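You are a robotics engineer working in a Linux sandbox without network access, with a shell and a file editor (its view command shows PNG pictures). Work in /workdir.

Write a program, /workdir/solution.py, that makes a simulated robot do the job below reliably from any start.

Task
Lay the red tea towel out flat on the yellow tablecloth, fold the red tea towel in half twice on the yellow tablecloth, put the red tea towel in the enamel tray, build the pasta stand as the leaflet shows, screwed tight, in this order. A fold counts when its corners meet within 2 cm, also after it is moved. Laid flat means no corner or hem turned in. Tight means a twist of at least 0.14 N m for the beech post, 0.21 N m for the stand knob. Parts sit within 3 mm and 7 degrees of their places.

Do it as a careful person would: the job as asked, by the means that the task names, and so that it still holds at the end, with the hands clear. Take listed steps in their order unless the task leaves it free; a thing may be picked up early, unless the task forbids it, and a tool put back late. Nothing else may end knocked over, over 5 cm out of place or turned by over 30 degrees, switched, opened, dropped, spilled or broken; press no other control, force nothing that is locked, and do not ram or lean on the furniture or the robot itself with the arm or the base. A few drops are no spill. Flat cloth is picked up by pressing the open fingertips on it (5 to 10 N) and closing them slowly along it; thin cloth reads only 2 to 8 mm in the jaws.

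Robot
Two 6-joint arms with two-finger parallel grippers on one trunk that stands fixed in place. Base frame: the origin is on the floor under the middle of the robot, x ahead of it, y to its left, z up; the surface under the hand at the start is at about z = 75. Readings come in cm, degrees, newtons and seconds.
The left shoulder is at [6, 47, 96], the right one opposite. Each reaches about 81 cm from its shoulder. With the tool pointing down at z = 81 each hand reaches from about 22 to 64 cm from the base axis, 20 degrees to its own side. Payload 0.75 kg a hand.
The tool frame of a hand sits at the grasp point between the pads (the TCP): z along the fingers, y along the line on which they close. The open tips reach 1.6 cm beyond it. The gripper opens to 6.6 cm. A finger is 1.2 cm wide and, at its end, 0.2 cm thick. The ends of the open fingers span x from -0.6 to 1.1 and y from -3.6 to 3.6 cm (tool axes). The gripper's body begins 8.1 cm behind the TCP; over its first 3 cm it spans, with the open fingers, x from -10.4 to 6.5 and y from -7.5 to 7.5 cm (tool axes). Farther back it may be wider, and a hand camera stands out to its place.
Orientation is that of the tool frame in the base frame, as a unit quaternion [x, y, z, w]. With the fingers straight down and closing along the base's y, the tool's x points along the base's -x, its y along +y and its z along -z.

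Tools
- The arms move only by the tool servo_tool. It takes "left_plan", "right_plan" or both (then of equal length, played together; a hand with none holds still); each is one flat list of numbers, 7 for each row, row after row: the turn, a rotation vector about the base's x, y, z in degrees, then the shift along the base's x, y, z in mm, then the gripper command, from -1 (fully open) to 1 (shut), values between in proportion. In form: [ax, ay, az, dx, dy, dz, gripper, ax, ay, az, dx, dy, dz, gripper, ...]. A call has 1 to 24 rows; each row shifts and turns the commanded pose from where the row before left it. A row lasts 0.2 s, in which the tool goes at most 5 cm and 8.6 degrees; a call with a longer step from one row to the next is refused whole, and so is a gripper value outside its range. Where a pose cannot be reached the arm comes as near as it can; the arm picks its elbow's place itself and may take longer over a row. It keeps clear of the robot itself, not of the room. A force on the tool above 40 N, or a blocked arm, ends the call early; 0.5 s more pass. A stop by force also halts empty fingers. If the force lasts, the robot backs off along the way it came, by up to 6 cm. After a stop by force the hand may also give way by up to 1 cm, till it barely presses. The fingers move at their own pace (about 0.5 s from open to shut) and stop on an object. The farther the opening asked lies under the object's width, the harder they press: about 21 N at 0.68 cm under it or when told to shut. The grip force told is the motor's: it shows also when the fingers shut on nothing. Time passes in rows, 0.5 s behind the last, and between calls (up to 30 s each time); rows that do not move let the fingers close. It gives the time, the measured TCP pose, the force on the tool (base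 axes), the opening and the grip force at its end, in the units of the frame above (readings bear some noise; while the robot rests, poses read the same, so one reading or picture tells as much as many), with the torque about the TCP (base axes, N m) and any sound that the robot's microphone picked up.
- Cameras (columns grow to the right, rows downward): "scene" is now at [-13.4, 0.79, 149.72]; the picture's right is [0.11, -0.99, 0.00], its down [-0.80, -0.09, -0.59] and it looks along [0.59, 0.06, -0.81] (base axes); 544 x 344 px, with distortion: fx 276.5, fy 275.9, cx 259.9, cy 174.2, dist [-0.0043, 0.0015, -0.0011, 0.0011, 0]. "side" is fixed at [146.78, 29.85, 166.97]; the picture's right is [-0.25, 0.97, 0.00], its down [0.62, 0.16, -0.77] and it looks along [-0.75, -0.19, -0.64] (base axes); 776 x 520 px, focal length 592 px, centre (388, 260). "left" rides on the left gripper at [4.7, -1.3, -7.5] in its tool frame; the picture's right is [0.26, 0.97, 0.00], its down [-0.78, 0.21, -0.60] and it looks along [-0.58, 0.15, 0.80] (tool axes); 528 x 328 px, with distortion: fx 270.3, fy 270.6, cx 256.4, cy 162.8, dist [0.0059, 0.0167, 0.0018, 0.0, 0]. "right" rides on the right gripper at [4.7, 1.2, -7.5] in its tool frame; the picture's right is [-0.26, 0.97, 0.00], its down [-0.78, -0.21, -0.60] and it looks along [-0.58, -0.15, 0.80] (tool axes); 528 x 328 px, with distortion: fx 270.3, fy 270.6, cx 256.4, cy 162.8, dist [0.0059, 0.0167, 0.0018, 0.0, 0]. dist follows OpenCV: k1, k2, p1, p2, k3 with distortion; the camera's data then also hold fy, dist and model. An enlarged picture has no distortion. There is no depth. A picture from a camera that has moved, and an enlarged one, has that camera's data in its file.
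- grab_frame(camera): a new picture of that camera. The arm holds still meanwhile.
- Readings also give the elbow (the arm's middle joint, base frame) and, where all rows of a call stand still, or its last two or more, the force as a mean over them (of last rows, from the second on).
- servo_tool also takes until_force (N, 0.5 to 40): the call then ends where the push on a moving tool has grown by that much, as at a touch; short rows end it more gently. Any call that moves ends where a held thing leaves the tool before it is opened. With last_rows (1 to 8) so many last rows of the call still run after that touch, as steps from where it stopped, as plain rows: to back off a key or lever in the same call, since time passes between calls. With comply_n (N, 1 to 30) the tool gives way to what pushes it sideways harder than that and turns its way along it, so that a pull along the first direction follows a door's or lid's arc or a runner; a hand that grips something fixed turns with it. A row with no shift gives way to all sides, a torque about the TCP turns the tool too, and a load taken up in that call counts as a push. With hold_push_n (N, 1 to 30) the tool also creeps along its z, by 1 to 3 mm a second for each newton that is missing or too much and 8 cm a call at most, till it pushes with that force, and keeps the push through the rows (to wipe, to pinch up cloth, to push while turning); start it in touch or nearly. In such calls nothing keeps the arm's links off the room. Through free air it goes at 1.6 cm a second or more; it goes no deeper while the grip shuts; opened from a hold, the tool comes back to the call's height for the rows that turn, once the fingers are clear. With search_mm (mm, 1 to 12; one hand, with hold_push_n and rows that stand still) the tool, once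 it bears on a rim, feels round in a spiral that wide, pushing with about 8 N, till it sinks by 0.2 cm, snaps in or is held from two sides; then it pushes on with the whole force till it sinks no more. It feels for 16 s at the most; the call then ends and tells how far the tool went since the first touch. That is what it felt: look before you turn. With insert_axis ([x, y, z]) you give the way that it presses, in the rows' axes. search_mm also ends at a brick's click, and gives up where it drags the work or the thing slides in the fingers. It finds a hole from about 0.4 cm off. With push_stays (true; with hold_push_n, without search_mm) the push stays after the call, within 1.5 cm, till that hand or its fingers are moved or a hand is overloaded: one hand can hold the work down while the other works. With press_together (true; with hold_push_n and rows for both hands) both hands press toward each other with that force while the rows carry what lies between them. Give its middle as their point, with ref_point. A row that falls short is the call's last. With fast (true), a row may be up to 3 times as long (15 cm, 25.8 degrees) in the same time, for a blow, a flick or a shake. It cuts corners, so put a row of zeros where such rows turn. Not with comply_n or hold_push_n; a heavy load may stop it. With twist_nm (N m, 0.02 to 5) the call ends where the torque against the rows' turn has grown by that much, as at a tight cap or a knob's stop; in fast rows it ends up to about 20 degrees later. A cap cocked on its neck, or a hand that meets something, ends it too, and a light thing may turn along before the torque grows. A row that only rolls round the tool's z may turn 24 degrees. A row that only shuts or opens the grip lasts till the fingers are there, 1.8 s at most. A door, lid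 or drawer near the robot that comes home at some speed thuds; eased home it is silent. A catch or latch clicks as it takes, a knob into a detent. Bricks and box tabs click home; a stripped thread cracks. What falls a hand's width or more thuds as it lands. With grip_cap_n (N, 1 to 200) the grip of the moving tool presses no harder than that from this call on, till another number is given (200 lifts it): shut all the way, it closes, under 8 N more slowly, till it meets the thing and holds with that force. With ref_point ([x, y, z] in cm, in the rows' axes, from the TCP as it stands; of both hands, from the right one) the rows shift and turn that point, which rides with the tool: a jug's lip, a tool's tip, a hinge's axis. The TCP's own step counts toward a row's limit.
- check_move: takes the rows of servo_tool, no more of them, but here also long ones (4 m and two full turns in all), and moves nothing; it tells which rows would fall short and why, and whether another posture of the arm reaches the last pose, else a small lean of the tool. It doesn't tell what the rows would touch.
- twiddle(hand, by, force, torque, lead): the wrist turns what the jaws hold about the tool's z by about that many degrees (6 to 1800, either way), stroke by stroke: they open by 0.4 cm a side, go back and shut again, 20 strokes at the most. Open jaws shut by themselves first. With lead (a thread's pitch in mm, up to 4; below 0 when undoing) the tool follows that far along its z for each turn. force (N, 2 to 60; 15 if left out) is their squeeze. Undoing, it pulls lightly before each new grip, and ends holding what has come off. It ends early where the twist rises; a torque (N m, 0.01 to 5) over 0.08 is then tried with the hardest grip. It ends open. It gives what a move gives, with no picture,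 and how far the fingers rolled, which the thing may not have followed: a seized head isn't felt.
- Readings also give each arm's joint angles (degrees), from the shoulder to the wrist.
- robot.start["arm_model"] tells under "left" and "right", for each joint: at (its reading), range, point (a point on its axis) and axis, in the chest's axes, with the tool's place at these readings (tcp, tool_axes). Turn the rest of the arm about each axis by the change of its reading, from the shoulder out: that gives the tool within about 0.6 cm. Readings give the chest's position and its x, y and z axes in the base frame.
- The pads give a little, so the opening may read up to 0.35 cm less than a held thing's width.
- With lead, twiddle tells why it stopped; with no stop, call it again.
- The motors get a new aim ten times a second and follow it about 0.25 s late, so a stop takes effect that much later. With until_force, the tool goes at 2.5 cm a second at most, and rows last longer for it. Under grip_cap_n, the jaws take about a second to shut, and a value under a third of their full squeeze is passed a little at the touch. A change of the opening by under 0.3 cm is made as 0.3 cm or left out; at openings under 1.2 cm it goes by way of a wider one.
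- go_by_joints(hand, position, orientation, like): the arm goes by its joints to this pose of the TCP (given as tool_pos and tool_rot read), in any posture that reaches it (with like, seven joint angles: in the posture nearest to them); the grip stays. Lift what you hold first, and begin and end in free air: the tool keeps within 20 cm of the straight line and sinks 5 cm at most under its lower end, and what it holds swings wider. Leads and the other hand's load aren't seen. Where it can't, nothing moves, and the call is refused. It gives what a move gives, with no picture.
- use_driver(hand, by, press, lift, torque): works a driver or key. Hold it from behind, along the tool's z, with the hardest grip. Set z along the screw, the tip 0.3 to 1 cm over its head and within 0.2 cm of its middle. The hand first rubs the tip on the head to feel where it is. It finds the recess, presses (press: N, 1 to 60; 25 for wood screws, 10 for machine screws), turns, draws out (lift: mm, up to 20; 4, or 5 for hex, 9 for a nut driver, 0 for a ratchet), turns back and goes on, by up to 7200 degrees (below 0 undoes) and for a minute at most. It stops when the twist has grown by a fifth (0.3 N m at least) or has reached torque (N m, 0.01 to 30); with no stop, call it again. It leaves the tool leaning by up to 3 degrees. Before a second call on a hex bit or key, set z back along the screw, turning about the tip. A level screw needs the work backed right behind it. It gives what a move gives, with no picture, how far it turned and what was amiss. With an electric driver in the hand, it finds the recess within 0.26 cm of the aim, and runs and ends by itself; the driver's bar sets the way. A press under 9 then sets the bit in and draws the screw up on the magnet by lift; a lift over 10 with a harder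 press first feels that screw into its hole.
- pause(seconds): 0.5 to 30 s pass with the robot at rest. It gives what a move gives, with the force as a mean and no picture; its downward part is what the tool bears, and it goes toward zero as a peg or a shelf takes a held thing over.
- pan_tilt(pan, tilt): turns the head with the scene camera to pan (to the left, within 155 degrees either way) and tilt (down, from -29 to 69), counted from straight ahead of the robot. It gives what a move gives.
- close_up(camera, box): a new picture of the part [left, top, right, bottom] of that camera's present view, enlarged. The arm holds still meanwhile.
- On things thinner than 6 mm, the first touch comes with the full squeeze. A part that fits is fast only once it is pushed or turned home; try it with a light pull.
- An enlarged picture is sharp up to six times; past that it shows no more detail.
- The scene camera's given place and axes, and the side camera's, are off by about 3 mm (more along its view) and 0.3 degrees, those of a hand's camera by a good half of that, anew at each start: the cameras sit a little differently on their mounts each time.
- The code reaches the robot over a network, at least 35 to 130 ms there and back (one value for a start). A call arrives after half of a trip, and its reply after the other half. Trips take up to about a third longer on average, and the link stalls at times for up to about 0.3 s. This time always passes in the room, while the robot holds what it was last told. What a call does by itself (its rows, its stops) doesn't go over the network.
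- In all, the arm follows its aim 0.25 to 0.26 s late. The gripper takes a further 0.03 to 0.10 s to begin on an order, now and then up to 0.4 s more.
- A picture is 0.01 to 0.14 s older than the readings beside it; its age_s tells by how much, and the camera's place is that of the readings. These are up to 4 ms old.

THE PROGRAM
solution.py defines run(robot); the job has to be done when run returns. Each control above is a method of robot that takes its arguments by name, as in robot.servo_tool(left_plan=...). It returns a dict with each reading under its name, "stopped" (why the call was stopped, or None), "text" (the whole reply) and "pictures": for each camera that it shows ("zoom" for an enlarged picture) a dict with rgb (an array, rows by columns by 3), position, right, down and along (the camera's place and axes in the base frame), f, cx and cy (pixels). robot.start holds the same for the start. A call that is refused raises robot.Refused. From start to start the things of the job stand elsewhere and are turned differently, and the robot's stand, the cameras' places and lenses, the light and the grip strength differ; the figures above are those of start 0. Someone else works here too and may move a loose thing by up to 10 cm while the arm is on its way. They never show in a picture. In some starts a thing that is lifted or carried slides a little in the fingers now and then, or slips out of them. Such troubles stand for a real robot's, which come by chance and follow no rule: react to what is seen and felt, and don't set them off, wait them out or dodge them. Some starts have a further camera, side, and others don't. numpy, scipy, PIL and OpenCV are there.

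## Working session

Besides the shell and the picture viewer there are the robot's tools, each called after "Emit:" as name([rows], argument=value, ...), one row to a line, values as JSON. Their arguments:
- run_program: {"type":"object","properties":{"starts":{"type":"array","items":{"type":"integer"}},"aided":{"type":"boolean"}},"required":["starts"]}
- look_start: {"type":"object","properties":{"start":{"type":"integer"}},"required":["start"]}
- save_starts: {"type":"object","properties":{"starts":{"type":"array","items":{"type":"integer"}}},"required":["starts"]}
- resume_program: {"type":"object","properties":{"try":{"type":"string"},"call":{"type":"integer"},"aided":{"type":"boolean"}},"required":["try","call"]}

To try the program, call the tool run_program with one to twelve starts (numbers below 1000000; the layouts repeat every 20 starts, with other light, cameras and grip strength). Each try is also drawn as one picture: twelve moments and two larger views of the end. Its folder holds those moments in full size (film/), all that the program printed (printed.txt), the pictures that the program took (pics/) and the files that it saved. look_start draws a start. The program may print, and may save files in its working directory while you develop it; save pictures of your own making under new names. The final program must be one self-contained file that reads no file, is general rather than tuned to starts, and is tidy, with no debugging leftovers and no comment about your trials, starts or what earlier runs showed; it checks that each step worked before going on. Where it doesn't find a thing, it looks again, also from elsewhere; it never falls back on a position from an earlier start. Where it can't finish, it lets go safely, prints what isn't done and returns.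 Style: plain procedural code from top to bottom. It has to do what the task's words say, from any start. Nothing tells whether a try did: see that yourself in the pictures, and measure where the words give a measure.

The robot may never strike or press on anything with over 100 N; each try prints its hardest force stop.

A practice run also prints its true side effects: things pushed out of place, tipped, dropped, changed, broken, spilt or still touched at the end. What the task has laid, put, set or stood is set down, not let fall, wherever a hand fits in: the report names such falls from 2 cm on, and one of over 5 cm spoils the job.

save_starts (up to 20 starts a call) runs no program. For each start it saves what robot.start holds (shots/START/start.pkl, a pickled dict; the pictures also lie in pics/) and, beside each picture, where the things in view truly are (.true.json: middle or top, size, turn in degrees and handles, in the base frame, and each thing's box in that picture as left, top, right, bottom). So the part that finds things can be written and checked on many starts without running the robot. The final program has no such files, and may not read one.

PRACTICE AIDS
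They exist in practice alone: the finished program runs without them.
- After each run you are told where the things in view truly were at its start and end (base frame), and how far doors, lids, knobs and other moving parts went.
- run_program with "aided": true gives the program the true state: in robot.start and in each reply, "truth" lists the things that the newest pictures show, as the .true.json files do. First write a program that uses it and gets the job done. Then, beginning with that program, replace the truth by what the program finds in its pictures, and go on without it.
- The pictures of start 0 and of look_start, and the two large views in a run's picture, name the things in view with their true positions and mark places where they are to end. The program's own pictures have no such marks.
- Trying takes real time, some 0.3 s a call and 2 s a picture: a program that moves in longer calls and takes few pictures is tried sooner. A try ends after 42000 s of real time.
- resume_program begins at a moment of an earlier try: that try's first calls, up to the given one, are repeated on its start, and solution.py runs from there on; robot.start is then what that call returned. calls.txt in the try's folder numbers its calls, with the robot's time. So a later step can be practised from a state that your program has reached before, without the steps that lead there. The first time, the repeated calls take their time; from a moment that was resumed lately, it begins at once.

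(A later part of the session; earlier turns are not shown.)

```bash
cd /workdir && cat src/vision.py
```

```text
# ---------------------------------------------------------------- pictures

def prepared(picture):
    pic = dict(picture)
    pic["eye"] = np.array(pic["position"], float)
    pic["axes"] = Rotation.from_matrix(np.array([pic["right"], pic["down"], pic["along"]], float).T).as_matrix()
    pic["size"] = vec(*pic["rgb"].shape[1::-1])
    return pic


def project(pic, points):
    """Pixel places (whole numbers are pixel middles) of points in the base frame."""
    c = (np.asarray(points, float) - pic["eye"]) @ pic["axes"]
    depth = np.maximum(c[..., 2], 0.5)
    x, y = c[..., 0] / depth, c[..., 1] / depth
    if pic.get("dist") is not None:
        k1, k2, p1, p2, k3 = pic["dist"]
        r2 = np.minimum(x * x + y * y, 4)
        s = 1 + r2 * (k1 + r2 * (k2 + r2 * k3))
        x, y = x * s + 2 * p1 * x * y + p2 * (r2 + 2 * x * x), y * s + p1 * (r2 + 2 * y * y) + 2 * p2 * x * y
    return np.stack([pic["cx"] - 0.5 + pic["f"] * x, pic["cy"] - 0.5 + pic.get("fy", pic["f"]) * y], -1)


def rays(pic, pixels):
    pixels = np.asarray(pixels, float)
    K = np.array([[pic["f"], 0, pic["cx"] - 0.5], [0, pic.get("fy", pic["f"]), pic["cy"] - 0.5], [0, 0, 1]])
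    dist = np.array(pic["dist"], float) if pic.get("dist") is not None else None
    xy = cv2.undistortPoints(pixels.reshape(-1, 1, 2), K, dist).reshape(pixels.shape)
    return unit(np.concatenate([xy, np.ones_like(xy[..., :1])], -1) @ pic["axes"].T)


def on_level(pic, pixels, z):
    """Where the lines of sight through pixels meet the height z."""
    d = rays(pic, pixels)
    return pic["eye"] + d * ((z - pic["eye"][2]) / d[..., 2:])


def sample(image, pixels):
    shape = pixels.shape[:-1]
    flat = pixels.reshape(shape[0], -1, 2).astype(np.float32)
    out = cv2.remap(image, flat[..., 0], flat[..., 1], cv2.INTER_LINEAR, borderMode=cv2.BORDER_REPLICATE)
    return out.reshape(shape + image.shape[2:])


def inside(pic, pixels, margin=0):
    return ((pixels >= margin) & (pixels <= pic["size"] - 1 - margin)).all(-1)


# ---------------------------------------------------------------- shapes and their edges

def across(axis):
    """Two unit vectors at right angles to axis and to each other."""
    u = unit(np.cross(axis, np.eye(3)[np.argmin(abs(axis))]))
    return u, np.cross(axis, u)


def drum(a, b, radius, rims=(1, 1), sides=True):
    """A cylinder from a to b; rims tells which of its ends show as edges."""
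    a, b = np.array(a, float), np.array(b, float)
    axis = unit(b - a)
    u, v = across(axis)
    angles = np.arange(16) * np.pi / 8
    normals = np.vstack([np.outer(np.cos(angles), u) + np.outer(np.sin(angles), v), axis, -axis])
    offsets = normals @ a + np.r_[np.full(16, radius * 0.97), norm(b - a), 0]
    return dict(circles=[(c, axis, radius) for c, shown in zip((a, b), rims) if shown],
                tubes=[(a, b, radius)] if sides else [], hull=(normals, offsets))


def ring(centre, axis, radius):
    return dict(circles=[(np.array(centre, float), np.array(axis, float), radius)])


def octagon(radius, low, high):
    """An upright eight-sided block; radius goes to the middle of its faces."""
    corners = np.array([heading(22.5 + 45 * k) for k in range(8)]) * radius / np.cos(np.pi / 8)
    lines = [(corners[k] + z * UP, corners[k - 1] + z * UP) for k in range(8) for z in (low, high)]
    lines += [(c + low * UP, c + high * UP) for c in corners]
    normals = np.array([heading(45 * k) for k in range(8)] + [UP, -UP])
    return dict(lines=lines, hull=(normals, np.r_[np.full(8, radius), high, -low]))


def block(corners):
    """The convex body round the corners; it only hides things."""
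    faces = np.unique(ConvexHull(corners).equations.round(6), axis=0)
    return dict(hull=(faces[:, :3], -faces[:, 3]))


def placed(shapes, p, R):
    """The shapes turned by R and shifted by p."""
    out = []
    for s in shapes:
        t = dict(circles=[(R @ c + p, R @ n, r) for c, n, r in s.get("circles", ())],
                 tubes=[(R @ a + p, R @ b + p, r) for a, b, r in s.get("tubes", ())],
                 lines=[(R @ a + p, R @ b + p) for a, b in s.get("lines", ())])
        if "hull" in s:
            normals = s["hull"][0] @ R.T
            t["hull"] = normals, s["hull"][1] + normals @ p
        out.append(t)
    return out


def hidden(points, eye, shapes):
    """Which points have one of the shapes between them and the eye."""
    out = np.zeros(len(points), bool)
    for s in shapes:
        if "hull" in s:
            normals, offsets = s["hull"]
            room = offsets - 0.015 - points @ normals.T
            speed = (eye - points) @ normals.T
            t = room / np.where(abs(speed) < 1e-9, 1e-9, speed)
            enter = np.where(speed < 0, t, 0).max(1).clip(0)
            leave = np.where(speed >= 0, t, 1).min(1).clip(None, 1)
            out |= enter < leave
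    return out


def edges(pic, shapes, covers=(), spacing=5):
    """Points on the visible edges of shapes, their pixels, and the edges' normals in the picture."""
    eye, points, ways = pic["eye"], [np.zeros((0, 3))], [np.zeros((0, 3))]

    def count(length, at):
        return int(np.clip(length * pic["f"] / max(norm(at - eye), 3) / spacing, 4, 120))

    for s in shapes:
        lines = list(s.get("lines", ()))
        for a, b, r in s.get("tubes", ()):
            axis = unit(b - a)
            toward = eye - a - axis * ((eye - a) @ axis)
            c = min(r / (norm(toward) + 1e-9), 1)
            for side in (-1, 1):
                offset = r * (c * unit(toward) + side * np.sqrt(1 - c * c) * np.cross(axis, unit(toward)))
                lines.append((a + offset, b + offset))
        for a, b in lines:
            n = count(norm(b - a), (a + b) / 2)
            points.append(a + np.outer((np.arange(n) + 0.5) / n, b - a))
            ways.append(np.tile(unit(b - a), (n, 1)))
        for c, axis, r in s.get("circles", ()):
            u, v = across(axis)
            angles = np.linspace(0, 2 * np.pi, max(16, count(6.3 * r, c)), endpoint=False)
            points.append(c + r * (np.outer(np.cos(angles), u) + np.outer(np.sin(angles), v)))
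            ways.append(np.outer(-np.sin(angles), u) + np.outer(np.cos(angles), v))
    points, ways = np.vstack(points), np.vstack(ways)
    pixels = project(pic, points)
    keep = inside(pic, pixels, 3) & ~hidden(points, eye, [*shapes, *covers, *pic.get("covers", ())])
    points, ways, pixels = points[keep], ways[keep], pixels[keep]
    along = unit(project(pic, points + 0.01 * ways) - pixels)
    return points, pixels, along[:, ::-1] * (1, -1)


def slopes(pic, blur=1.2):
    """The picture's colour gradients, in a scale that weighs dark and bright parts alike."""
    if ("slopes", blur) not in pic:
        rgb = np.sqrt(pic["rgb"].astype(np.float32) + 8)
        grey = rgb.mean(-1)
        layers = cv2.GaussianBlur(np.dstack([grey, 1.5 * (rgb[..., 0] - rgb[..., 1]), 1.2 * (rgb[..., 1] - rgb[..., 2])]), (0, 0), blur)
        pic["slopes", blur] = [cv2.Sobel(layers, cv2.CV_32F, *d, scale=blur / 8) for d in ((1, 0), (0, 1))]
    return pic["slopes", blur]


def edge_strength(pic, pixels, normals, blur=1.2):
    """How clearly an edge with the given normal runs through each pixel, from 0 to 1."""
    gx, gy = (sample(g, pixels) for g in slopes(pic, blur))
    nx, ny = normals[..., :1], normals[..., 1:]
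    through = np.linalg.norm(gx * nx + gy * ny, axis=-1)
    aside = np.linalg.norm(gy * nx - gx * ny, axis=-1)
    strength = np.maximum(through - 1.2 * aside, 0)
    return strength / (strength + 0.22), through


def best_shift(pic, pixels, normals, reach):
    """The shift of up to reach pixels that lays most of the given edge points on edges."""
    step = max(1.5, reach / 14)
    blur = max(1.2, round(step * 0.7))
    line = np.arange(-reach, reach + 0.1, step)
    shifts = np.stack(np.meshgrid(line, line), -1).reshape(-1, 2)
    every = slice(None, None, len(pixels) // 200 + 1)
    score = edge_strength(pic, shifts[:, None] + pixels[every], normals[None, every], blur)[0].mean(1)
    return shifts[np.argmax(score * (1 - 0.1 * (shifts ** 2).sum(1) / reach ** 2))], step


def fit(pics, shapes, p, R, loose, reach, covers=(), frame=LEVEL):
    """Moves the shapes from the pose p, R onto the edges in the pictures.

    loose gives how far off the pose may be along (cm) and about (degrees) the axes of frame, and
    reach how far to search (cm). Returns the pose, the share of the outline that was found, and how
    firmly the edges hold each of the six ways to move.
    """
    loose = np.array(loose, float) + 1e-4
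    p0, R0, x = np.array(p, float), R, np.zeros(6)
    reaches = [reach * pic["f"] / norm(p0 - pic["eye"]) for pic in pics]
    share, widths = 0.0, None
    for turn in range(10):
        p, R = p0 + frame @ x[:3], rot(frame @ x[3:]) @ R0
        now = placed(shapes, p, R)
        rows, gaps, weights, found = [], [], [], []
        for k, pic in enumerate(pics):
            points, pixels, normals = edges(pic, now, covers)
            if len(points) < 8:
                continue
            moves = [np.tile(a, (len(points), 1)) for a in frame.T] + [np.radians(np.cross(a, points - p)) for a in frame.T]
            rows.append(np.stack([((project(pic, points + 0.01 * m) - pixels) * normals).sum(1) * 100 for m in moves], 1))
            if turn == 0:
                shift, step = best_shift(pic, pixels, normals, max(reaches[k], 3))
                widths = max(widths or 0, 3 * step, min(reaches[k] / 3, 14))
                gaps.append(normals @ shift)
                weights.append(np.ones(len(points)))
                continue
            width = max(widths * 0.7 ** (turn - 1), 2.0)
            offsets = np.arange(-np.ceil(2 * width), np.ceil(2 * width) + 0.1, 0.5)
            strength, slope = edge_strength(pic, pixels[:, None] + offsets[:, None] * normals[:, None], normals[:, None])
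            peak = (slope >= np.roll(slope, 1, 1)) & (slope >= np.roll(slope, -1, 1))
            peak[:, [0, -1]] = False
            best = np.argmax(peak * strength * np.exp(-0.5 * (offsets / width) ** 2), 1)
            each = np.arange(len(points))
            a, b, c = (slope[each, np.clip(best + d, 0, len(offsets) - 1)] for d in (-1, 0, 1))
            gap = offsets[best] + 0.25 * np.clip((a - c) / (a - 2 * b + c - 1e-9), -1, 1)
            weight = (peak * strength)[each, best]
            gaps.append(gap)
            weights.append(weight ** 2 / (1 + (2 * gap / width) ** 2))
            found.append((weight > 0.25) & (abs(gap) < 2))
        if not rows:
            return p0, R0, 0.0, np.zeros((6, 6))
        A, gaps, weights = np.vstack(rows), np.concatenate(gaps), np.concatenate(weights) * 0.5
        prior, firmness = 1 / loose ** 2, A.T @ (A * weights[:, None])
        x += np.linalg.solve(firmness + np.diag(prior), A.T @ (weights * gaps) - prior * x)
        share = float(np.concatenate(found).mean()) if found else 0.0
    return p0 + frame @ x[:3], rot(frame @ x[3:]) @ R0, share, firmness


# ---------------------------------------------------------------- the hands as the cameras see them

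def finger_edges(opening):
    lines = []
    for side in (-1, 1):
        near, far, root, outer, back = (vec(x, side * (opening / 2 + y), z) for x, y, z in (
            (0.84, 0, 1.6), (-0.13, 0, 1.6), (-1.76, 0.45, -3), (0.84, 0.17, 1.6), (1.41, 1.4, -1.2)))
        lines += [(near + 0.15 * (far - near), far + 0.15 * (near - far)),
                  (far + 0.06 * (root - far), root), (outer + 0.06 * (back - outer), back)]
    return [dict(lines=lines)]


def finger_bodies(opening):
    bodies = []
    for side in (-1, 1):
        for corners in ([(0.95, -0.08, 1.72), (-0.25, -0.08, 1.72), (0.95, 0.3, 1.72), (-0.25, 0.3, 1.72), (2.2, 0.1, -3),
                         (1.9, 2.4, -3), (-1.9, 0.35, -3), (-1.9, 2.4, -3), (-3.0, 0.6, -6.2), (-3.0, 3, -6.2), (0, 0.6, -6.2)],
                        [(x, y, z) for y in (0.45, 2.6) for x, z in ((1.6, -2.5), (2.6, -3.8), (2.9, -4.6), (2.7, -5.6), (1.6, -7), (-1, -7))]):
            bodies.append(block([(x, side * (opening / 2 + y), z) for x, y, z in corners]))
    return bodies


def box_corners(xs, ys, zs):
    return [(x, y, z) for x in xs for y in ys for z in zs]


def hand_bodies(hand):
    """What of a hand and its forearm may hide things from another camera."""
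    p, R = pose(hand)
    elbow = vec(*S["reply"][hand + "_elbow"])
    bodies = finger_bodies(S["opening"][hand]) + [
        block(box_corners((-3, 3), (-7.7, 7.7), (-10, -7))), block(box_corners((-3.5, 3.5), (-3.5, 3.5), (-23, -9))),
        block(box_corners((-10.8, -3), (-2.6, 2.6), (-14, -7.5))), block(box_corners((3, 6.6), (-2.6, 2.6), (-10, -6.8)))]
    arm = [drum(p - 20 * R[:, 2], elbow, 4, (0, 0), False), drum(elbow, shoulder(hand), 4, (0, 0), False)]
    return placed(bodies, p, R) + arm


def mount_cameras(start):
    """Where each hand camera sits on its tool: as it is told, and as it is, judged by the fingers that it shows."""
    for hand in HANDS:
        pic = prepared(start["pictures"][hand])
        p, R, _ = forward(hand, S["q"][hand])
        told = R.T @ (pic["eye"] - p), R.T @ pic["axes"]
        S["mount"][hand] = dict(told=told, eye=told[0], axes=told[1], tries=[])
        S["lens"][hand] = pic
    S["lens"]["scene"] = prepared(start["pictures"]["scene"])


def check_mount(hand, pic):
    """Corrects the camera's place on the tool by where the open fingers lie in its picture."""
    mount = S["mount"][hand]
    view = dict(pic, eye=mount["told"][0], axes=mount["axes"], covers=())
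    off, _, share, _ = fit([view], finger_edges(S["opening"][hand]), ORIGIN, LEVEL, (0.3, 0.3, 0.3, 0, 0, 0), 0.7)
    if share > 0.75:
        mount["tries"].append(mount["told"][0] - off)
        mount["eye"] = np.median(mount["tries"], 0)


def aimed(camera, picture):
    """A picture with its camera where that really is, and with the hands that may hide things in it."""
    pic = prepared(picture)
    if camera == "scene":
        pic["covers"] = hand_bodies("left") + hand_bodies("right")
        return pic
    mount = S["mount"][camera]
    R = pic["axes"] @ mount["told"][1].T
    pic["q"] = inverse(camera, pic["eye"] - R @ mount["told"][0], R, S["q"][camera], forward)[0]
    pic["hand"], pic["opening"], pic["others"] = camera, S["opening"][camera], hand_bodies(other(camera))
    return mounted(pic)


def mounted(pic):
    """Sets a hand camera's picture where the arm model puts that camera."""
    mount, (p, R, _) = S["mount"][pic["hand"]], actual(pic["hand"], pic["q"])
    pic["eye"], pic["axes"] = p + R @ mount["eye"], R @ mount["axes"]
    pic["covers"] = placed(finger_bodies(pic["opening"]), p, R) + pic["others"]
    return pic


def other(hand):
    return HANDS[1 - HANDS.index(hand)]


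def whole_view(camera):
    """The camera's whole view as it stands now, without taking a picture."""
    if camera == "scene":
        return S["lens"]["scene"]
    p, R = pose(camera)
    return dict(S["lens"][camera], eye=p + R @ S["mount"][camera]["eye"], axes=R @ S["mount"][camera]["axes"])


def look(camera, points=None, margin=1.0):
    """A new picture; with points, enlarged to show them and margin cm round them."""
    if points is not None:
        view, points = whole_view(camera), np.atleast_2d(points)
        pixels = project(view, points)
        room = margin * view["f"] / norm(points.mean(0) - view["eye"])
        low, high = np.maximum(pixels.min(0) - room, 0), np.minimum(pixels.max(0) + room, view["size"])
        share = max(((high - low) / view["size"]).max(), 1 / 6)
        if share < 0.85:
            size = share * view["size"]
            corner = np.clip((low + high - size) / 2, 0, view["size"] - size)
            box = [int(v) for v in np.r_[corner, corner + size].round()]
            return aimed(camera, call("close_up", camera=camera, box=box)["pictures"]["zoom"])
    return aimed(camera, call("grab_frame", camera=camera)["pictures"][camera])


def point_head(pan, tilt):
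    call("pan_tilt", pan=pan, tilt=tilt)
    S["lens"]["scene"] = prepared(call("grab_frame", camera="scene")["pictures"]["scene"])


def viewpoint(hand, target, yaw, lean, distance, slant=22):
    """The tool pose from which the hand camera has target at that distance, clear of the fingers."""
    R = tool(yaw, lean)
    eye = S["mount"][hand]["eye"]
    way = unit(vec(-np.tan(np.radians(slant)), -eye[1] / 9, 1))
    return target - R @ (eye + distance * way), R


def park(*hands, height=TABLE + 20):
    """Takes hands up and out of the scene camera's way."""
    sides = {hand: np.sign(shoulder(hand)[1]) for hand in hands or HANDS}
    travel({hand: (shoulder(hand) + vec(25, 8 * side, 9), tool(15 * side)) for hand, side in sides.items()}, height)
```

```bash
cd /workdir && cat src/parts.py
```

```text
# ---------------------------------------------------------------- the parts of the stand

def stack(*pieces):
    """Cylinders on the z axis, each as (from, to, radius, rims)."""
    return [drum(low * UP, high * UP, radius, rims) for low, high, radius, rims in pieces]


# Each part has its own z along its axis, and its origin at its lower end (a rod: in its middle).
SHAPES = dict(
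    foot=stack((0.05, 1.9, 6.5, (1, 1)), (2.0, 3.35, 0.4, (1, 0))),
    hub=[octagon(2.78, 0, 2.2), ring(2.2 * UP, UP, 0.64)] + [ring(2.78 * heading(45 * k) + 1.1 * UP, heading(45 * k), 0.53) for k in range(8)],
    washer=stack((0, 0.4, 1.3, (1, 1))) + [ring(0.4 * UP, UP, 0.35)],
    knob=stack((0, 1.3, 0.95, (1, 0)), (1.7, 2.55, 1.48, (1, 1))),
    post=stack((0, 19.85, 1.1, (1, 1)), (19.85, 22.0, 0.6, (0, 1)), (22.0, 23.65, 0.3, (0, 1))),
    rod=stack((-7.1, 7.1, 0.5, (1, 1))))
LYING = ("post", "rod")
BEYOND = dict(post=stack((-4, -0.3, 1.1, (0, 0)), (20.3, 24, 1.1, (0, 0))),  # where the sides of a long part must have ended
              rod=stack((-10.5, -7.6, 0.5, (0, 0)), (7.6, 10.5, 0.5, (0, 0))))
SPOTS = dict(  # points on each part whose colour tells it from other things
    foot=[4 * heading(45 * k) + 2 * UP for k in range(8)], hub=[1.7 * heading(45 * k) + 2.2 * UP for k in range(8)],
    washer=[0.85 * heading(45 * k) + 0.4 * UP for k in range(8)], knob=[0.9 * heading(45 * k) + 2.3 * UP for k in range(8)],
    post=[z * UP for z in range(2, 18, 2)], rod=[z * UP for z in np.linspace(-6, 6, 8)])
CLEAR = dict(foot=0.62, hub=0.38, washer=0.72, knob=0.68, post=0.66, rod=0.72)  # the share of its outline that a part has to show
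USUAL = dict(foot=0.9, hub=0.9, washer=1.7, knob=0.9, post=2.7, rod=2.1)  # height of the origin over the table as the kit is laid out


def lying(yaw):
    """The axes of a part that lies level and points toward yaw."""
    return rot(yaw * UP) @ rot((0, 90, 0))


def extent(kind, p, R):
    """Points that span the part."""
    return np.array([c + r * side * a for s in placed(SHAPES[kind], p, R) for c, n, r in s["circles"] for a in across(n) for side in (-1, 1)])


def top_view(pic, z, cell, area):
    """The picture laid on the level z: its rows run along x and its columns along y. Also the places and which of them it shows."""
    x, y = np.meshgrid(np.arange(*area[0], cell), np.arange(*area[1], cell), indexing="ij")
    points = np.dstack([x, y, np.full_like(x, z)])
    pixels = project(pic, points)
    return sample(pic["rgb"], pixels), points, inside(pic, pixels, 1)


def seen_area(pic, z):
    corners = on_level(pic, np.array([(0, 0), (1, 0), (0, 1), (1, 1)]) * pic["size"], z)
    return [(max(corners[:, k].min(), low), min(corners[:, k].max(), high)) for k, (low, high) in enumerate(((15, 80), (-50, 78)))]


def candidates(pic, kind, count):
    """The poses of a part whose outlines fit the picture's edges best."""
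    z, cell = TABLE + USUAL[kind], dict(post=0.25, foot=0.25, rod=0.17).get(kind, 0.14)
    level = z + SPOTS[kind][0][2] * (kind not in LYING)
    rgb, points, shown = top_view(pic, level, cell, seen_area(pic, level))
    gx, gy = slopes(dict(rgb=rgb), 1.3)
    field = ((gy + 1j * gx) ** 2).sum(-1) * shown
    field /= abs(field) + 0.04
    middle = at_height(points[shown].mean(0), z)
    poses = dict(post=[lying(a) for a in range(0, 360, 3)], rod=[lying(a) for a in range(0, 180, 3)],
                 hub=[rot(a * UP) for a in (0, 15, 30)]).get(kind, [LEVEL])
    size = [cv2.getOptimalDFTSize(n + 180) for n in field.shape]
    spectrum, best, which = fft.fft2(field.astype(np.complex64), size), np.zeros(field.shape), np.zeros(field.shape, int)
    for k, R in enumerate(poses):
        pattern, total = np.zeros(size, np.complex64), None
        for shapes, weight in ((SHAPES[kind], 1), (BEYOND.get(kind, ()), -1)):
            _, pixels, normals = edges(dict(pic, covers=()), placed(shapes, middle, R), spacing=1.5)
            if len(pixels):
                at, total = on_level(pic, pixels, level), total or len(pixels)
                along = unit(on_level(pic, pixels + normals[:, ::-1] * (0.1, -0.1), level) - at)
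                cells = tuple(np.round((at - middle)[:, :2] / cell).astype(int).T)
                np.add.at(pattern, cells, -weight * (along[:, 0] + 1j * along[:, 1]) ** 2 / total)
        score = fft.ifft2(spectrum * fft.fft2(pattern).conj()).real[:field.shape[0], :field.shape[1]]
        which[score > best] = k
        best = np.maximum(best, score)
    found = []
    rows, columns = np.nonzero((best == cv2.dilate(best, np.ones((9, 9)))) & (best > 0.15))
    for k in np.argsort(-best[rows, columns])[:400]:
        p, R = at_height(points[rows[k], columns[k]], z), poses[which[rows[k], columns[k]]]
        if len(found) < count and not any(overlap(kind, (p, R), f) for f in found) and right_colour(pic, kind, p, R):
            found.append((p, R, best[rows[k], columns[k]]))
    return [f for f in found if inside(pic, project(pic, extent(kind, *f[:2]))).all()]


def overlap(kind, a, b):
    gap = a[0] - b[0]
    if kind in LYING:
        return abs(gap @ a[1][:, 2]) < 12 and norm(np.cross(gap, a[1][:, 2])) < 1.6 or norm(gap) < 2
    return norm(gap) < 2


def colour(pic, kind, p, R):
    """Of the points on a part: brightness, and green and blue as shares of red."""
    pixels = project(pic, p + np.array(SPOTS[kind]) @ R.T)
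    r, g, b = sample(pic["rgb"], pixels[:, None])[:, 0].T + 5.0
    return r, g / r, b / r


def right_colour(pic, kind, p, R):
    bright, green, blue = (np.median(c) for c in colour(pic, kind, p, R))
    if kind == "knob":
        return np.sort(colour(pic, kind, p, R)[1])[-3] < 0.7 and blue > 0.6 * green
    if kind in LYING:
        return bright > 110 and 0.66 < green < 1.02 and blue < 0.93 * green
    if kind == "foot":
        return bright > 120 and blue > 0.75
    hole = project(pic, p + np.array([0.15 * heading(90 * k) * k / 2 + SPOTS[kind][0][2] * UP for k in range(5)]) @ R.T)
    return green > 0.6 and sample(pic["rgb"], hole[:, None])[..., 0].min() < 0.62 * bright


def refine(pics, kind, p, R, reach=0.5, sink=0.0, covers=()):
    """The pose of a part that stands or lies level, from pictures, and the share of its outline found."""
    spin = dict(hub=10, post=4, rod=5).get(kind, 0)
    return fit(pics, SHAPES[kind], p, R, (1, 1, sink, 0, 0, spin), reach, covers)[:3]


def search(pics, kind, count=1, taken=()):
    """Finds up to count parts of a kind in pictures of the scene camera, and checks each in a close-up."""
    hopes = sorted((c for pic in pics for c in candidates(pic, kind, count + len(taken) + 4)), key=lambda c: -c[2])
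    found, tried, views = [], list(taken), []
    for p, R, _ in hopes:
        if len(found) == count or len(tried) > len(taken) + count + 3 or any(overlap(kind, (p, R), t) for t in tried):
            continue
        tried.append((p, R))
        points = extent(kind, p, R)
        view = next((v for v in views if inside(v, project(v, points), 8).all()), None) or look("scene", points, 3)
        views.append(view)
        p, R, share = refine([view], kind, p, R)
        if share > CLEAR[kind] and right_colour(view, kind, p, R):
            found.append((p, R))
    return found


def known_shapes(but=None):
    return [s for name, (p, R) in S["parts"].items() if name != but for s in placed(SHAPES[kind_of(name)], p, R)]


def kind_of(name):
    return name.split()[0]


# ---------------------------------------------------------------- finding the arms' errors

def sight(pic, reach):
    """Notes where the known parts put the camera of a hand's picture."""
    centre = np.mean([p for p, _ in S["parts"].values()], 0)
    shapes, tries = placed(known_shapes(), -centre, LEVEL), []
    for roll in (0, -2.5, 2.5, -5, 5)[:5 if reach > 1.5 else 1]:
        tries.append(fit([pic], shapes, centre, rot(roll * pic["axes"][:, 2]), (1, 1, 1, 4, 4, 4), reach))
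    p, R, share, firmness = fit([pic], shapes, *max(tries, key=lambda t: t[2])[:2], (2, 2, 2, 6, 6, 6), 0.2)
    values, vectors = np.linalg.eigh(firmness)
    weight = vectors * np.sqrt(1 / (1 / np.maximum(values, 1e-6) + 0.06 ** 2))
    pic["sight"] = (R.T @ (pic["eye"] - p) + centre, R.T @ pic["axes"], centre, weight) if share > 0.5 else None
    return share


def solve_errors(hand):
    """The errors of an arm that explain best where its camera was seen to be."""
    mount = S["mount"][hand]
    likely = vec(0.7, 1, 1, 2, 2, 2, 0.6, 0.6, 0.6, 0.4, 0.4, 0.6, 0.6, 0.6)

    def misfit(errors):
        out = [errors / likely]
        for pic in S["sights"][hand]:
            if pic["sight"]:
                eye, axes, centre, weight = pic["sight"]
                p, R, _ = actual(hand, pic["q"], errors)
                turn = R @ mount["axes"] @ axes.T
                out.append(np.r_[turn @ (centre - eye) + p + R @ mount["eye"] - centre, rotvec(turn)] @ weight)
        return np.concatenate(out)

    result = least_squares(misfit, S["errors"][hand], loss="soft_l1", f_scale=2)
    S["errors"][hand] = result.x
    return result.fun[14:]


def calibrate(hand, views):
    """Looks at the known parts from several postures and works out the arm's errors."""
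    centre = np.mean([p for p, _ in S["parts"].values()], 0)
    for dx, dy, yaw, lean, distance in views:
        p, R = viewpoint(hand, centre + vec(dx, dy, 0), yaw, lean, distance)
        p = drawn_in(hand, p, R)
        if posture(hand, p, R) is not None:
            travel({hand: (p, R)}, step=4.0)
            pic = look(hand)
            check_mount(hand, pic)
            sure = sum(bool(old["sight"]) for old in S["sights"][hand]) > 1
            sight(mounted(pic), 1.2 if sure else 2.5)
            S["sights"][hand].append(pic)
            solve_errors(hand)
    for pic in S["sights"][hand]:
        sight(mounted(pic), 0.6)
    return solve_errors(hand)


def table_views():
    """Pictures of the scene camera that cover the whole work area."""
    return [look("scene", box_corners((22, 70), ys, (TABLE,))) for ys in ((-44, 16), (6, 66))]


def survey():
    """Finds all parts of the stand."""
    park()
    point_head(8, 50)
    views, S["parts"] = table_views(), {}
    for kind in SHAPES:
        for k, found in enumerate(search(views, kind, 8 if kind == "rod" else 1)):
            S["parts"][f"rod {k}" if kind == "rod" else kind] = found


VIEWS = dict(right=((3, 0, 0, 0, 25), (3, 2, 95, 0, 25), (3, 10, 50, 30, 30), (0, -6, -35, 10, 22), (5, -2, 130, 0, 23), (5, 0, -60, -10, 27), (0, 10, 75, 40, 28)),
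             left=((3, 10, -50, 0, 24), (3, 10, -120, 5, 26), (0, 8, -80, 30, 34), (3, 13, 5, 0, 25), (3, 10, -40, 30, 30), (3, 14, -90, 0, 27), (3, 14, -165, 0, 25)))
```

```bash
cd /workdir && cat src/stand.py src/s4.py src/x.py src/dev.py; cat mk.sh lg.sh
```

```text
# ---------------------------------------------------------------- handling the parts

def spot(hand, name, reach=0.7):
    """Corrects the place of a part by a picture of the hand's camera, and tells whether it is there."""
    kind, (p, R) = kind_of(name), S["parts"][name]
    pic = keep(kind, look(hand, extent(kind, p, R), 2.5))
    p, R, share = refine([pic], kind, p, R, reach, covers=known_shapes(name))
    log('spot', name, p, p - S["parts"][name][0], rotvec(R @ S["parts"][name][1].T), share)
    if share > 0.8 * CLEAR[kind]:
        S["parts"][name] = p, R
    return share > 0.8 * CLEAR[kind]


def take(hand, name, grasp, opening, within=0.1):
    """Picks a part up; grasp gives the tool's pose for the part's."""
    p, R = grasp(*S["parts"][name])
    travel({hand: (drawn_in(hand, p - 7 * R[:, 2], R), R)}, TABLE + 11, opening=OPEN)
    spot(hand, name)
    p, R = grasp(*S["parts"][name])
    move(hand, p - 3 * R[:, 2], R, opening=opening)
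    settle(hand, p - 3 * R[:, 2], R, 0.2, tries=2)
    move(hand, p, R, step=1.2)
    settle(hand, p, R, within, tries=3)
    (here, axes), (at, turned) = pose(hand), S["parts"].pop(name)
    log('take', name, axes.T @ (here - p), rotvec(axes @ R.T), S["force"][hand])
    S["held"][hand] = name, R.T @ (at - p) + axes.T @ (p - here) * (1, 0, 1), R.T @ turned
    return grip(hand, 0)


def held_pose(hand):
    (p, R), (_, at, turned) = pose(hand), S["held"][hand]
    return p + R @ at, R @ turned


def holding_at(hand, p, R):
    """The tool pose that brings the held part to p, turned as the tool is at R."""
    return p - R @ S["held"][hand][1], R


def release(hand, by=1.6):
    """Opens the fingers and draws them back."""
    S["parts"][S["held"][hand][0]] = held_pose(hand)
    del S["held"][hand]
    grip(hand, min(S["opening"][hand] + by, OPEN))
    shift(hand, -5 * pose(hand)[1][:, 2], step=1.5, rest=0)


def set_down(hand, p, R):
    """Lowers the held part till it stands at p, and lets go."""
    goal = holding_at(hand, p, R)[0]
    reach({hand: (goal + 0.8 * UP, R)}, 0.3, 1.5)
    for _ in range(6):
        before = pose(hand)[0][2]
        shift(hand, min(goal[2] - before, -0.3) * UP, step=0.5)
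        log('  down', pose(hand)[0] - goal, S["force"][hand])
        if pose(hand)[0][2] < goal[2] + 0.06 or before - 0.08 < pose(hand)[0][2] < goal[2] + 0.35:
            break
    release(hand)


def outward(hand, p):
    return bearing(p - shoulder(hand))


def leaning(hand, point, R, toward, spare=2.0, grip_point=ORIGIN):
    """The tool pose with grip_point (tool axes) at point, leaning from R toward a heading as far as the reach asks."""
    for lean in range(0, 80, 2):
        axes = rot(lean * heading(toward - 90)) @ R
        if norm(point - axes @ (grip_point + 20 * UP) - shoulder(hand)) < REACH - spare:
            break
    return point - axes @ grip_point, axes


def move_foot(goal):
    """Lifts the foot by its stud to where the left hand can work straight down on it."""
    take("left", "foot", lambda p, R: leaning("left", p + 2.35 * UP, tool(outward("left", p)), outward("left", p), 4.5, FINGERTIP), 3)
    p, R = pose("left")
    hs('gripped')
    reach({"left": (p + 3 * UP, R)}, 0.8, 1.0)
    hs('lifted'); sv('lift'); tp('foot')
    R = rot(wrap(outward("left", goal) - outward("left", p)) * UP) @ R
    move("left", holding_at("left", goal + 3.2 * UP, R)[0], R, step=1.8)
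    hs('moved'); sv('lift'); tp('foot'); tp('hub')
    set_down("left", goal, R)
    S["parts"]["foot"], S["built"] = (at_height(foot(), TABLE), LEVEL), ["foot"]


def fit_held(hand, cameras, loose, swings=(0,)):
    """Corrects how the part lies in the hand by pictures of it; it may have swung round the closing line by one of swings."""
    name, (p, R) = S["held"][hand][0], held_pose(hand)
    kind, (here, axes) = kind_of(name), pose(hand)
    pics = [keep('held_' + camera, look(camera, extent(kind, p, R), 1.5 + 0.2 * max(swings))) for camera in cameras]
    turns = [rot(swing * axes[:, 1]) for swing in swings]
    p, R, share, _ = max((fit(pics, SHAPES[kind], here + T @ (p - here), T @ R, loose, 0.7, known_shapes(), axes) for T in turns), key=lambda f: f[2])
    p, R, share, _ = fit(pics, SHAPES[kind], p, R, loose, 0.3, known_shapes(), axes)
    log('held', name, axes.T @ (p - here), S["held"][hand][1], axes.T @ R[:, 2], share)
    if share > 0.6 * CLEAR[kind]:
        S["held"][hand] = name, axes.T @ (p - here), axes.T @ R
    return share > 0.6 * CLEAR[kind]


def need(done, what):
    if not done:
        raise Failed(what)


def fetch_post():
    """The right hand picks the post up by its lower half and passes its top to the left hand."""
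    take("right", "post", lambda p, R: leaning("right", p + 7.5 * R[:, 2], tool(bearing(R[:, 2])), bearing(R[:, 2]) + 90, 1.5, 0.5 * UP), 3.7)
    rise(["right"], TABLE + 12, 2.5)
    meeting = shoulder("right") + vec(30, 50, -3)
    way = outward("right", meeting)
    travel({"right": (meeting, tool(way, 45))}, TABLE + 16, 3.5)
    need(fit_held("right", ["scene"], (0.5, 0.1, 0.2, 0.5, 3, 0.5), range(-8, 21, 4)), "the post is not in the right hand")

    def top(back):
        p, R = held_pose("right")
        return p + (18.9 + back) * R[:, 2], turn_onto(UP, R[:, 2]) @ tool(way - 90)

    travel({"left": top(9)}, TABLE + 30, opening=OPEN)
    need(fit_held("right", ["left", "scene"], (0.4, 0.4, 0.4, 2, 3, 2), (-3, 0, 3)), "the left hand does not see the post")
    move("left", *top(3), opening=4.5)
    settle("left", *top(3), 0.2, tries=2)
    move("left", *top(0), step=1.2)
    settle("left", *top(0), 0.07)
    (p, R), (here, axes) = held_pose("right"), pose("left")
    S["held"]["left"] = "post", axes.T @ (p - here), axes.T @ R
    log('handed', S["held"]["left"][1], S["held"]["left"][2][:, 2], grip("left", 0))
    need(S["opening"]["left"] > 1.6, "the left hand missed the post")
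    hs('both')
    release("right", 2.5)
    del S["parts"]["post"]


def line_up(hand, p, axis, within=0.06):
    """Brings the held part's origin to p and its axis along axis."""
    _, at, turned = S["held"][hand]
    R = turn_onto(held_pose(hand)[1][:, 2], axis) @ pose(hand)[1]
    move(hand, p - R @ at, R, step=1.2)
    return settle(hand, p - R @ at, R, within, at)


def roll(hand, by, step=23.5, **options):
    """Turns the tool about its own axis by the last joint alone."""
    n, before = int(abs(by) / step) + 1, S["q"][hand][5]
    rows = row((ORIGIN, LEVEL), (ORIGIN, rot(S["aim"][hand][:, 2] * by / n)), S["grip"][hand]) * n
    reply = call("servo_tool", **{hand + "_plan": rows}, **options)
    log('  roll', by, before - S["q"][hand][5], reply[hand + "_moment"], S["force"][hand], pose(hand)[0], rotvec(turn_onto(pose(hand)[1][:, 2], -UP)), S["opening"][hand])
    return reply


def stand_shapes():
    """What is built so far, round the foot's origin."""
    return [s for name in S["built"] for s in placed(SHAPES[kind_of(name)], S["parts"][name][0] - foot(), S["parts"][name][1])]


def foot():
    return S["parts"]["foot"][0]


def spot_stand(camera, low, high, margin=7.0):
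    """Corrects the place of the stand by a picture of it between two heights."""
    pic = keep('stand', look(camera, [foot() + low * UP, foot() + high * UP], margin))
    p, _, share, _ = fit([pic], stand_shapes(), foot(), LEVEL, (1, 1, 0, 0, 0, 0), 0.8)
    log('stand', p, p - foot(), share)
    by = (p - foot()) * (share > 0.45)
    S["parts"].update({name: (S["parts"][name][0] + by, S["parts"][name][1]) for name in S["built"]})
    return share > 0.45


def gauge(hand, cameras, point, margin, loose):
    """Corrects where the held part is believed to be, relative to the stand, by pictures that show both round point."""
    name, (p, R), (here, axes) = S["held"][hand][0], held_pose(hand), pose(hand)
    shapes, pics = SHAPES[kind_of(name)], []
    for camera in cameras:
        pic = keep('g_' + camera, look(camera, point, margin))
        seen, _, share, _ = fit([pic], stand_shapes(), foot(), LEVEL, (0.4, 0.4, 0.2, 0, 0, 0), 0.6, placed(shapes, p, R), pic["axes"])
        log('   reg', camera, seen - foot(), share)
        if share > 0.45:
            pics.append(dict(pic, eye=pic["eye"] + foot() - seen))
    q, R, share, _ = fit(pics, shapes, p, R, loose, 0.6, placed(stand_shapes(), foot(), LEVEL), axes)
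    log('gauge', name, q - foot(), q - p, share)
    if share > 0.45:
        S["held"][hand] = name, axes.T @ (q - here), axes.T @ R
    return share > 0.45


def put_on(entry, seat, cameras, margin):
    """The left hand lowers its part onto the stand's axis; it goes on at the height entry and comes to rest at seat."""
    name, loose = S["held"]["left"][0], (0.3, 0.3, 0.3, 1, 1, 0)
    for _ in range(5):
        for _ in range(4):
            line_up("left", foot() + (entry + 0.3) * UP, UP)
            need(gauge("left", cameras, foot() + entry * UP, margin, loose), f"the {name} is not seen over the stand")
            if apart(held_pose("left")[0], foot()) < 0.07:
                break
        shift("left", (foot()[2] + seat - held_pose("left")[0][2]) * UP, step=0.35)
        hs('down')
        gauge("left", cameras, foot() + entry * UP, margin, loose); tp(name)
        if held_pose("left")[0][2] < foot()[2] + (entry + seat) / 2 and apart(held_pose("left")[0], foot()) < 0.25:
            S["parts"][name] = foot() + seat * UP, turn_onto(held_pose("left")[1][:, 2], UP) @ held_pose("left")[1]
            S["built"].append(name)
            return
        shift("left", (foot()[2] + entry + 0.6 - held_pose("left")[0][2]) * UP, step=0.5)
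    raise Failed(f"the {name} does not go on")


def centre_on_stand(height, off=0.1):
    """Sets the open left hand upright round the stand's top, with the stand's axis off toward the camera."""
    spot_stand("left", 2, height - 4)
    R = turn_onto(pose("left")[1][:, 2], -UP) @ pose("left")[1]
    settle("left", foot() + height * UP - off * R[:, 0], R, 0.12, tries=4)


def screw(name, height, width, pitch):
    """Turns the part that the left hand has put on its thread till it is tight."""
    turned = 0
    for stroke in range(12):
        before, fast = S["q"]["left"][5], turned < 1150
        reply = roll("left", min(before + 160, 1250 - turned if fast else 150), 23.5 if fast else 7, twist_nm=0.08)
        turned += before - S["q"]["left"][5]
        S["parts"][name] = S["parts"][name][0] - pitch * (before - S["q"]["left"][5]) / 360 * UP, LEVEL
        sz('tw', foot() + (height - 2 if name == 'knob' else 3) * UP, 7); tp(name); tp('foot')
        S["held"].pop("left", None)
        grip("left", width + 1.5)
        if reply["stopped"]:
            break
        roll("left", S["q"]["left"][5] - (160 if turned < 1150 else 100))
        centre_on_stand(height)
        need(grip("left", 0) > width - 0.45, f"the fingers miss the {name}")
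    centre_on_stand(height, 0.25)
    grip("left", 0)
    for _ in range(6):
        roll("left", 6, 2); sz('tw', foot() + 10 * UP, 16); tp(name); tp('foot')
    grip("left", width + 2)


def watch(height):
    """Takes the right hand to where its camera sees the stand at that height from the side."""
    way = outward("right", foot())
    travel({"right": leaning("right", foot() + (height + 1) * UP - 16 * heading(way), tool(way, 45), way)}, TABLE + 12, opening=OPEN)


def pass_on(name, place, height, opening):
    """The right hand brings a small part to the place where the left can take it straight from above."""
    lean = angle(leaning("right", place + height * UP, tool(0), outward("right", place), 2.0, FINGERTIP)[1][:, 2], -UP)

    def grasp(p, R=None):
        return leaning("right", p + height * UP, tool(outward("right", p), lean), outward("right", p), 1.0, FINGERTIP)

    log(take("right", name, grasp, opening))
    p, R = grasp(place)
    travel({"right": (p + 3 * UP, R)}, TABLE + 9, 3.5)
    set_down("right", place, R)


def fetch(name, height, opening, period=0):
    """The left hand takes a part from above and brings it over the stand."""
    def grasp(p, R):
        yaw = outward("left", p) + 40
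        return leaning("left", p + height * UP, tool(yaw + (period and wrap(bearing(R[:, 0]) - yaw, period))), outward("left", p), 1.0, vec(0.15, 0, TIP))

    rise(["left"], TABLE + 31)
    p = S["parts"][name][0]
    travel({"left": (drawn_in("left", at_height(p, TABLE + 30), tool(0)), tool(0))}, TABLE + 31)
    log(take("left", name, grasp, opening))
    travel({"left": holding_at("left", foot() + 28 * UP, tool(40))}, TABLE + 31, 3.5)

def run(robot):
    resume(robot); S['hs'] = ['left']; S['built'] = ['foot', 'post']; S['parts']['post'] = foot() + 2.7 * UP, LEVEL
    screw('post', 21, 2.2, 0.125); checkpoint('post')
    place = S['parts']['hub'][0].copy(); S['place'] = place
    park('right'); fetch('hub', 0.4, OPEN, 45); top = S['parts']['post'][0][2] - TABLE
    watch(25); put_on(top + 22, top + 19.85, ('scene', 'right', 'left'), 5); release('left'); S['parts']['hub'] = foot() + (top + 19.85) * UP, S['parts']['hub'][1]
    sz('hub', foot() + 22 * UP, 7); tp('hub'); tp('post'); checkpoint('hub')
OFF = vec(0.4, 0.25, 0)
def tc():
    t = truth('tea towel'); c = np.array(t['own_corners'])[[1, 2, 3, 0]] + OFF
    return c
def tw(name, side=False, **a):
    m = see_towel(**a); keep(name, m['pic'])
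    t = truth('tea towel'); log(name, t and (tc().round(1).ravel(), t['lies_open'], t['top_z']), 'seen', m['corners'][:, :2].ravel().round(1), m['towel'].sum() * CELL ** 2)
    if side: sv(name)
    return m
def sv(name):
    if 'side' in S['robot'].start.get('pictures', {'side': 1}) or 1:
        try: dump(f"pic_{S['calls']+1:04d}_{name}_s", call('close_up', camera='side', box=[330, 130, 690, 371])['pictures']['zoom']['rgb'])
        except Exception as e: log(e)
def hs(name=''):
    log('   ', name, *[f"{h} {tips(h).round(1)} t{np.degrees(pose(h)[1][2, 1]):.2f} o{S['opening'][h]} F{S['force'][h].round(1)}" for h in S.get('hs', HANDS)])
def fresh(robot):
    old = pickle.loads(zlib.decompress(base64.b64decode(STATE)))
    setup(robot); mount_cameras(robot.start)
    for k in ('errors', 'mount', 'parts'): S[k] = old[k]
    follow(lines({'left': [(shoulder('left') + vec(27, 12, 3), tool(20))], 'right': [(shoulder('right') + vec(22, 33, 3), tool(50))]}, 4.5)); point_head(8, 50)
def again(robot, calls):
    # resume at any call: calibration from the stored state, readings from robot.start
    resume(robot); note(robot.start); S['calls'] = calls
    for h in HANDS:
        S['slack'][h] = np.zeros(6); S['grip'][h] = 0 if S['opening'][h] < 1.5 else S['opening'][h]
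def tp(name):
    for o in S['truth']:
        if name in o['name']: log('   true', o['name'], np.array(o['centre']) + OFF, {k: v for k, v in o.items() if k not in ('name', 'centre', 'size', 'box')})
def sz(name, p, r=15):
    try:
        c = prepared(call('grab_frame', camera='side')['pictures']['side']) if 'side' not in S['lens'] else S['lens']['side']
        S['lens']['side'] = c; u = project(c, p); w = max(r * c['f'] / norm(p - c['eye']), 44)
        dump(f"pic_{S['calls']+1:04d}_{name}_s", call('close_up', camera='side', box=[int(u[0] - 1.49 * w), int(u[1] - w), int(u[0] + 1.49 * w), int(u[1] + w)])['pictures']['zoom']['rgb'])
    except Exception as e: log(e)
def text(r): log('   |', ' '.join(l for l in r['text'].split('\n') if not any(k in l for k in ('_tool_', 'elbow', 'joint', 'chest', 'head pan', 'time_s', 'right_')))[:600])


import pickle, base64, zlib, traceback, time
np.set_printoptions(precision=2, suppress=True, linewidth=200)
T0 = time.time()
def log(*a):
    with open('log.txt', 'a') as f:
        print(f"[{S.get('reply', {}).get('time_s', 0):.0f}#{S.get('calls', 0)} {time.time()-T0:.0f}]", *[round(x, 2) if isinstance(x, float) else x for x in a], file=f)
def lean_copy(x):
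    if isinstance(x, dict):
        return {k: lean_copy(v) for k, v in x.items() if k not in ('robot', 'pictures', 'truth') and not isinstance(k, tuple) and not (k == 'rgb' and 'eye' in x)}
    if isinstance(x, list): return [lean_copy(v) for v in x]
    return x
def checkpoint(name):
    pickle.dump(lean_copy(S), open(f'cp_{name}.pkl', 'wb')); log('checkpoint', name)
def dump(name, x):
    pickle.dump(x, open(name + '.pkl', 'wb'))
def call(name, **args):
    r = track(note(getattr(S["robot"], name)(**args)), args)
    S['calls'] = S.get('calls', 0) + 1
    if 'truth' in r: S['truth'] = r['truth']
    if r.get('stopped'): log('  stopped:', name, str(r['stopped'])[:150])
    return r
def truth(name=None):
    t = S['truth']; t = t['things'] if isinstance(t, dict) else t
    return t if name is None else next((o for o in t if name in o['name']), None)
def resume(robot):
    if not STATE: return False
    S.clear(); S.update(pickle.loads(zlib.decompress(base64.b64decode(STATE)))); S['robot'] = robot
    S.setdefault('held', {}); S.setdefault('aim', {h: forward(h, S['q'][h] + S['slack'][h])[1] for h in HANDS})
    return True
def keep(name, pic):
    dump(f"pic_{S['calls']:04d}_{name}", {k: v for k, v in pic.items() if not isinstance(k, tuple)})
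    return pic
def begin(robot, hands=HANDS):
    if resume(robot): return
    setup(robot); mount_cameras(robot.start); survey()
    log({k: v[0] for k, v in S['parts'].items()})
    for hand in hands:
        r = calibrate(hand, VIEWS[hand]); log(hand, len(r) // 6, S['errors'][hand], float(np.sqrt((r ** 2).mean())))
        park(hand)
    checkpoint('cal')
#!/bin/sh
# mk.sh EXP [cp]: x.py + exp
cat src/x.py src/$1.py > src/_e.py && python3 build.py _e ${2:-runs/011_start0/cp_cal.pkl}
#!/bin/sh
r=$(ls -d runs/* | tail -1); date +%H:%M; echo $r; sed -e 's/  */ /g' -e "s/'foot_top_z'/z/" $r/log.txt | grep -v "${1:-zzzz}" | cut -c1-${2:-230}; grep -A12 Traceback $r/printed.txt | tail -8
```

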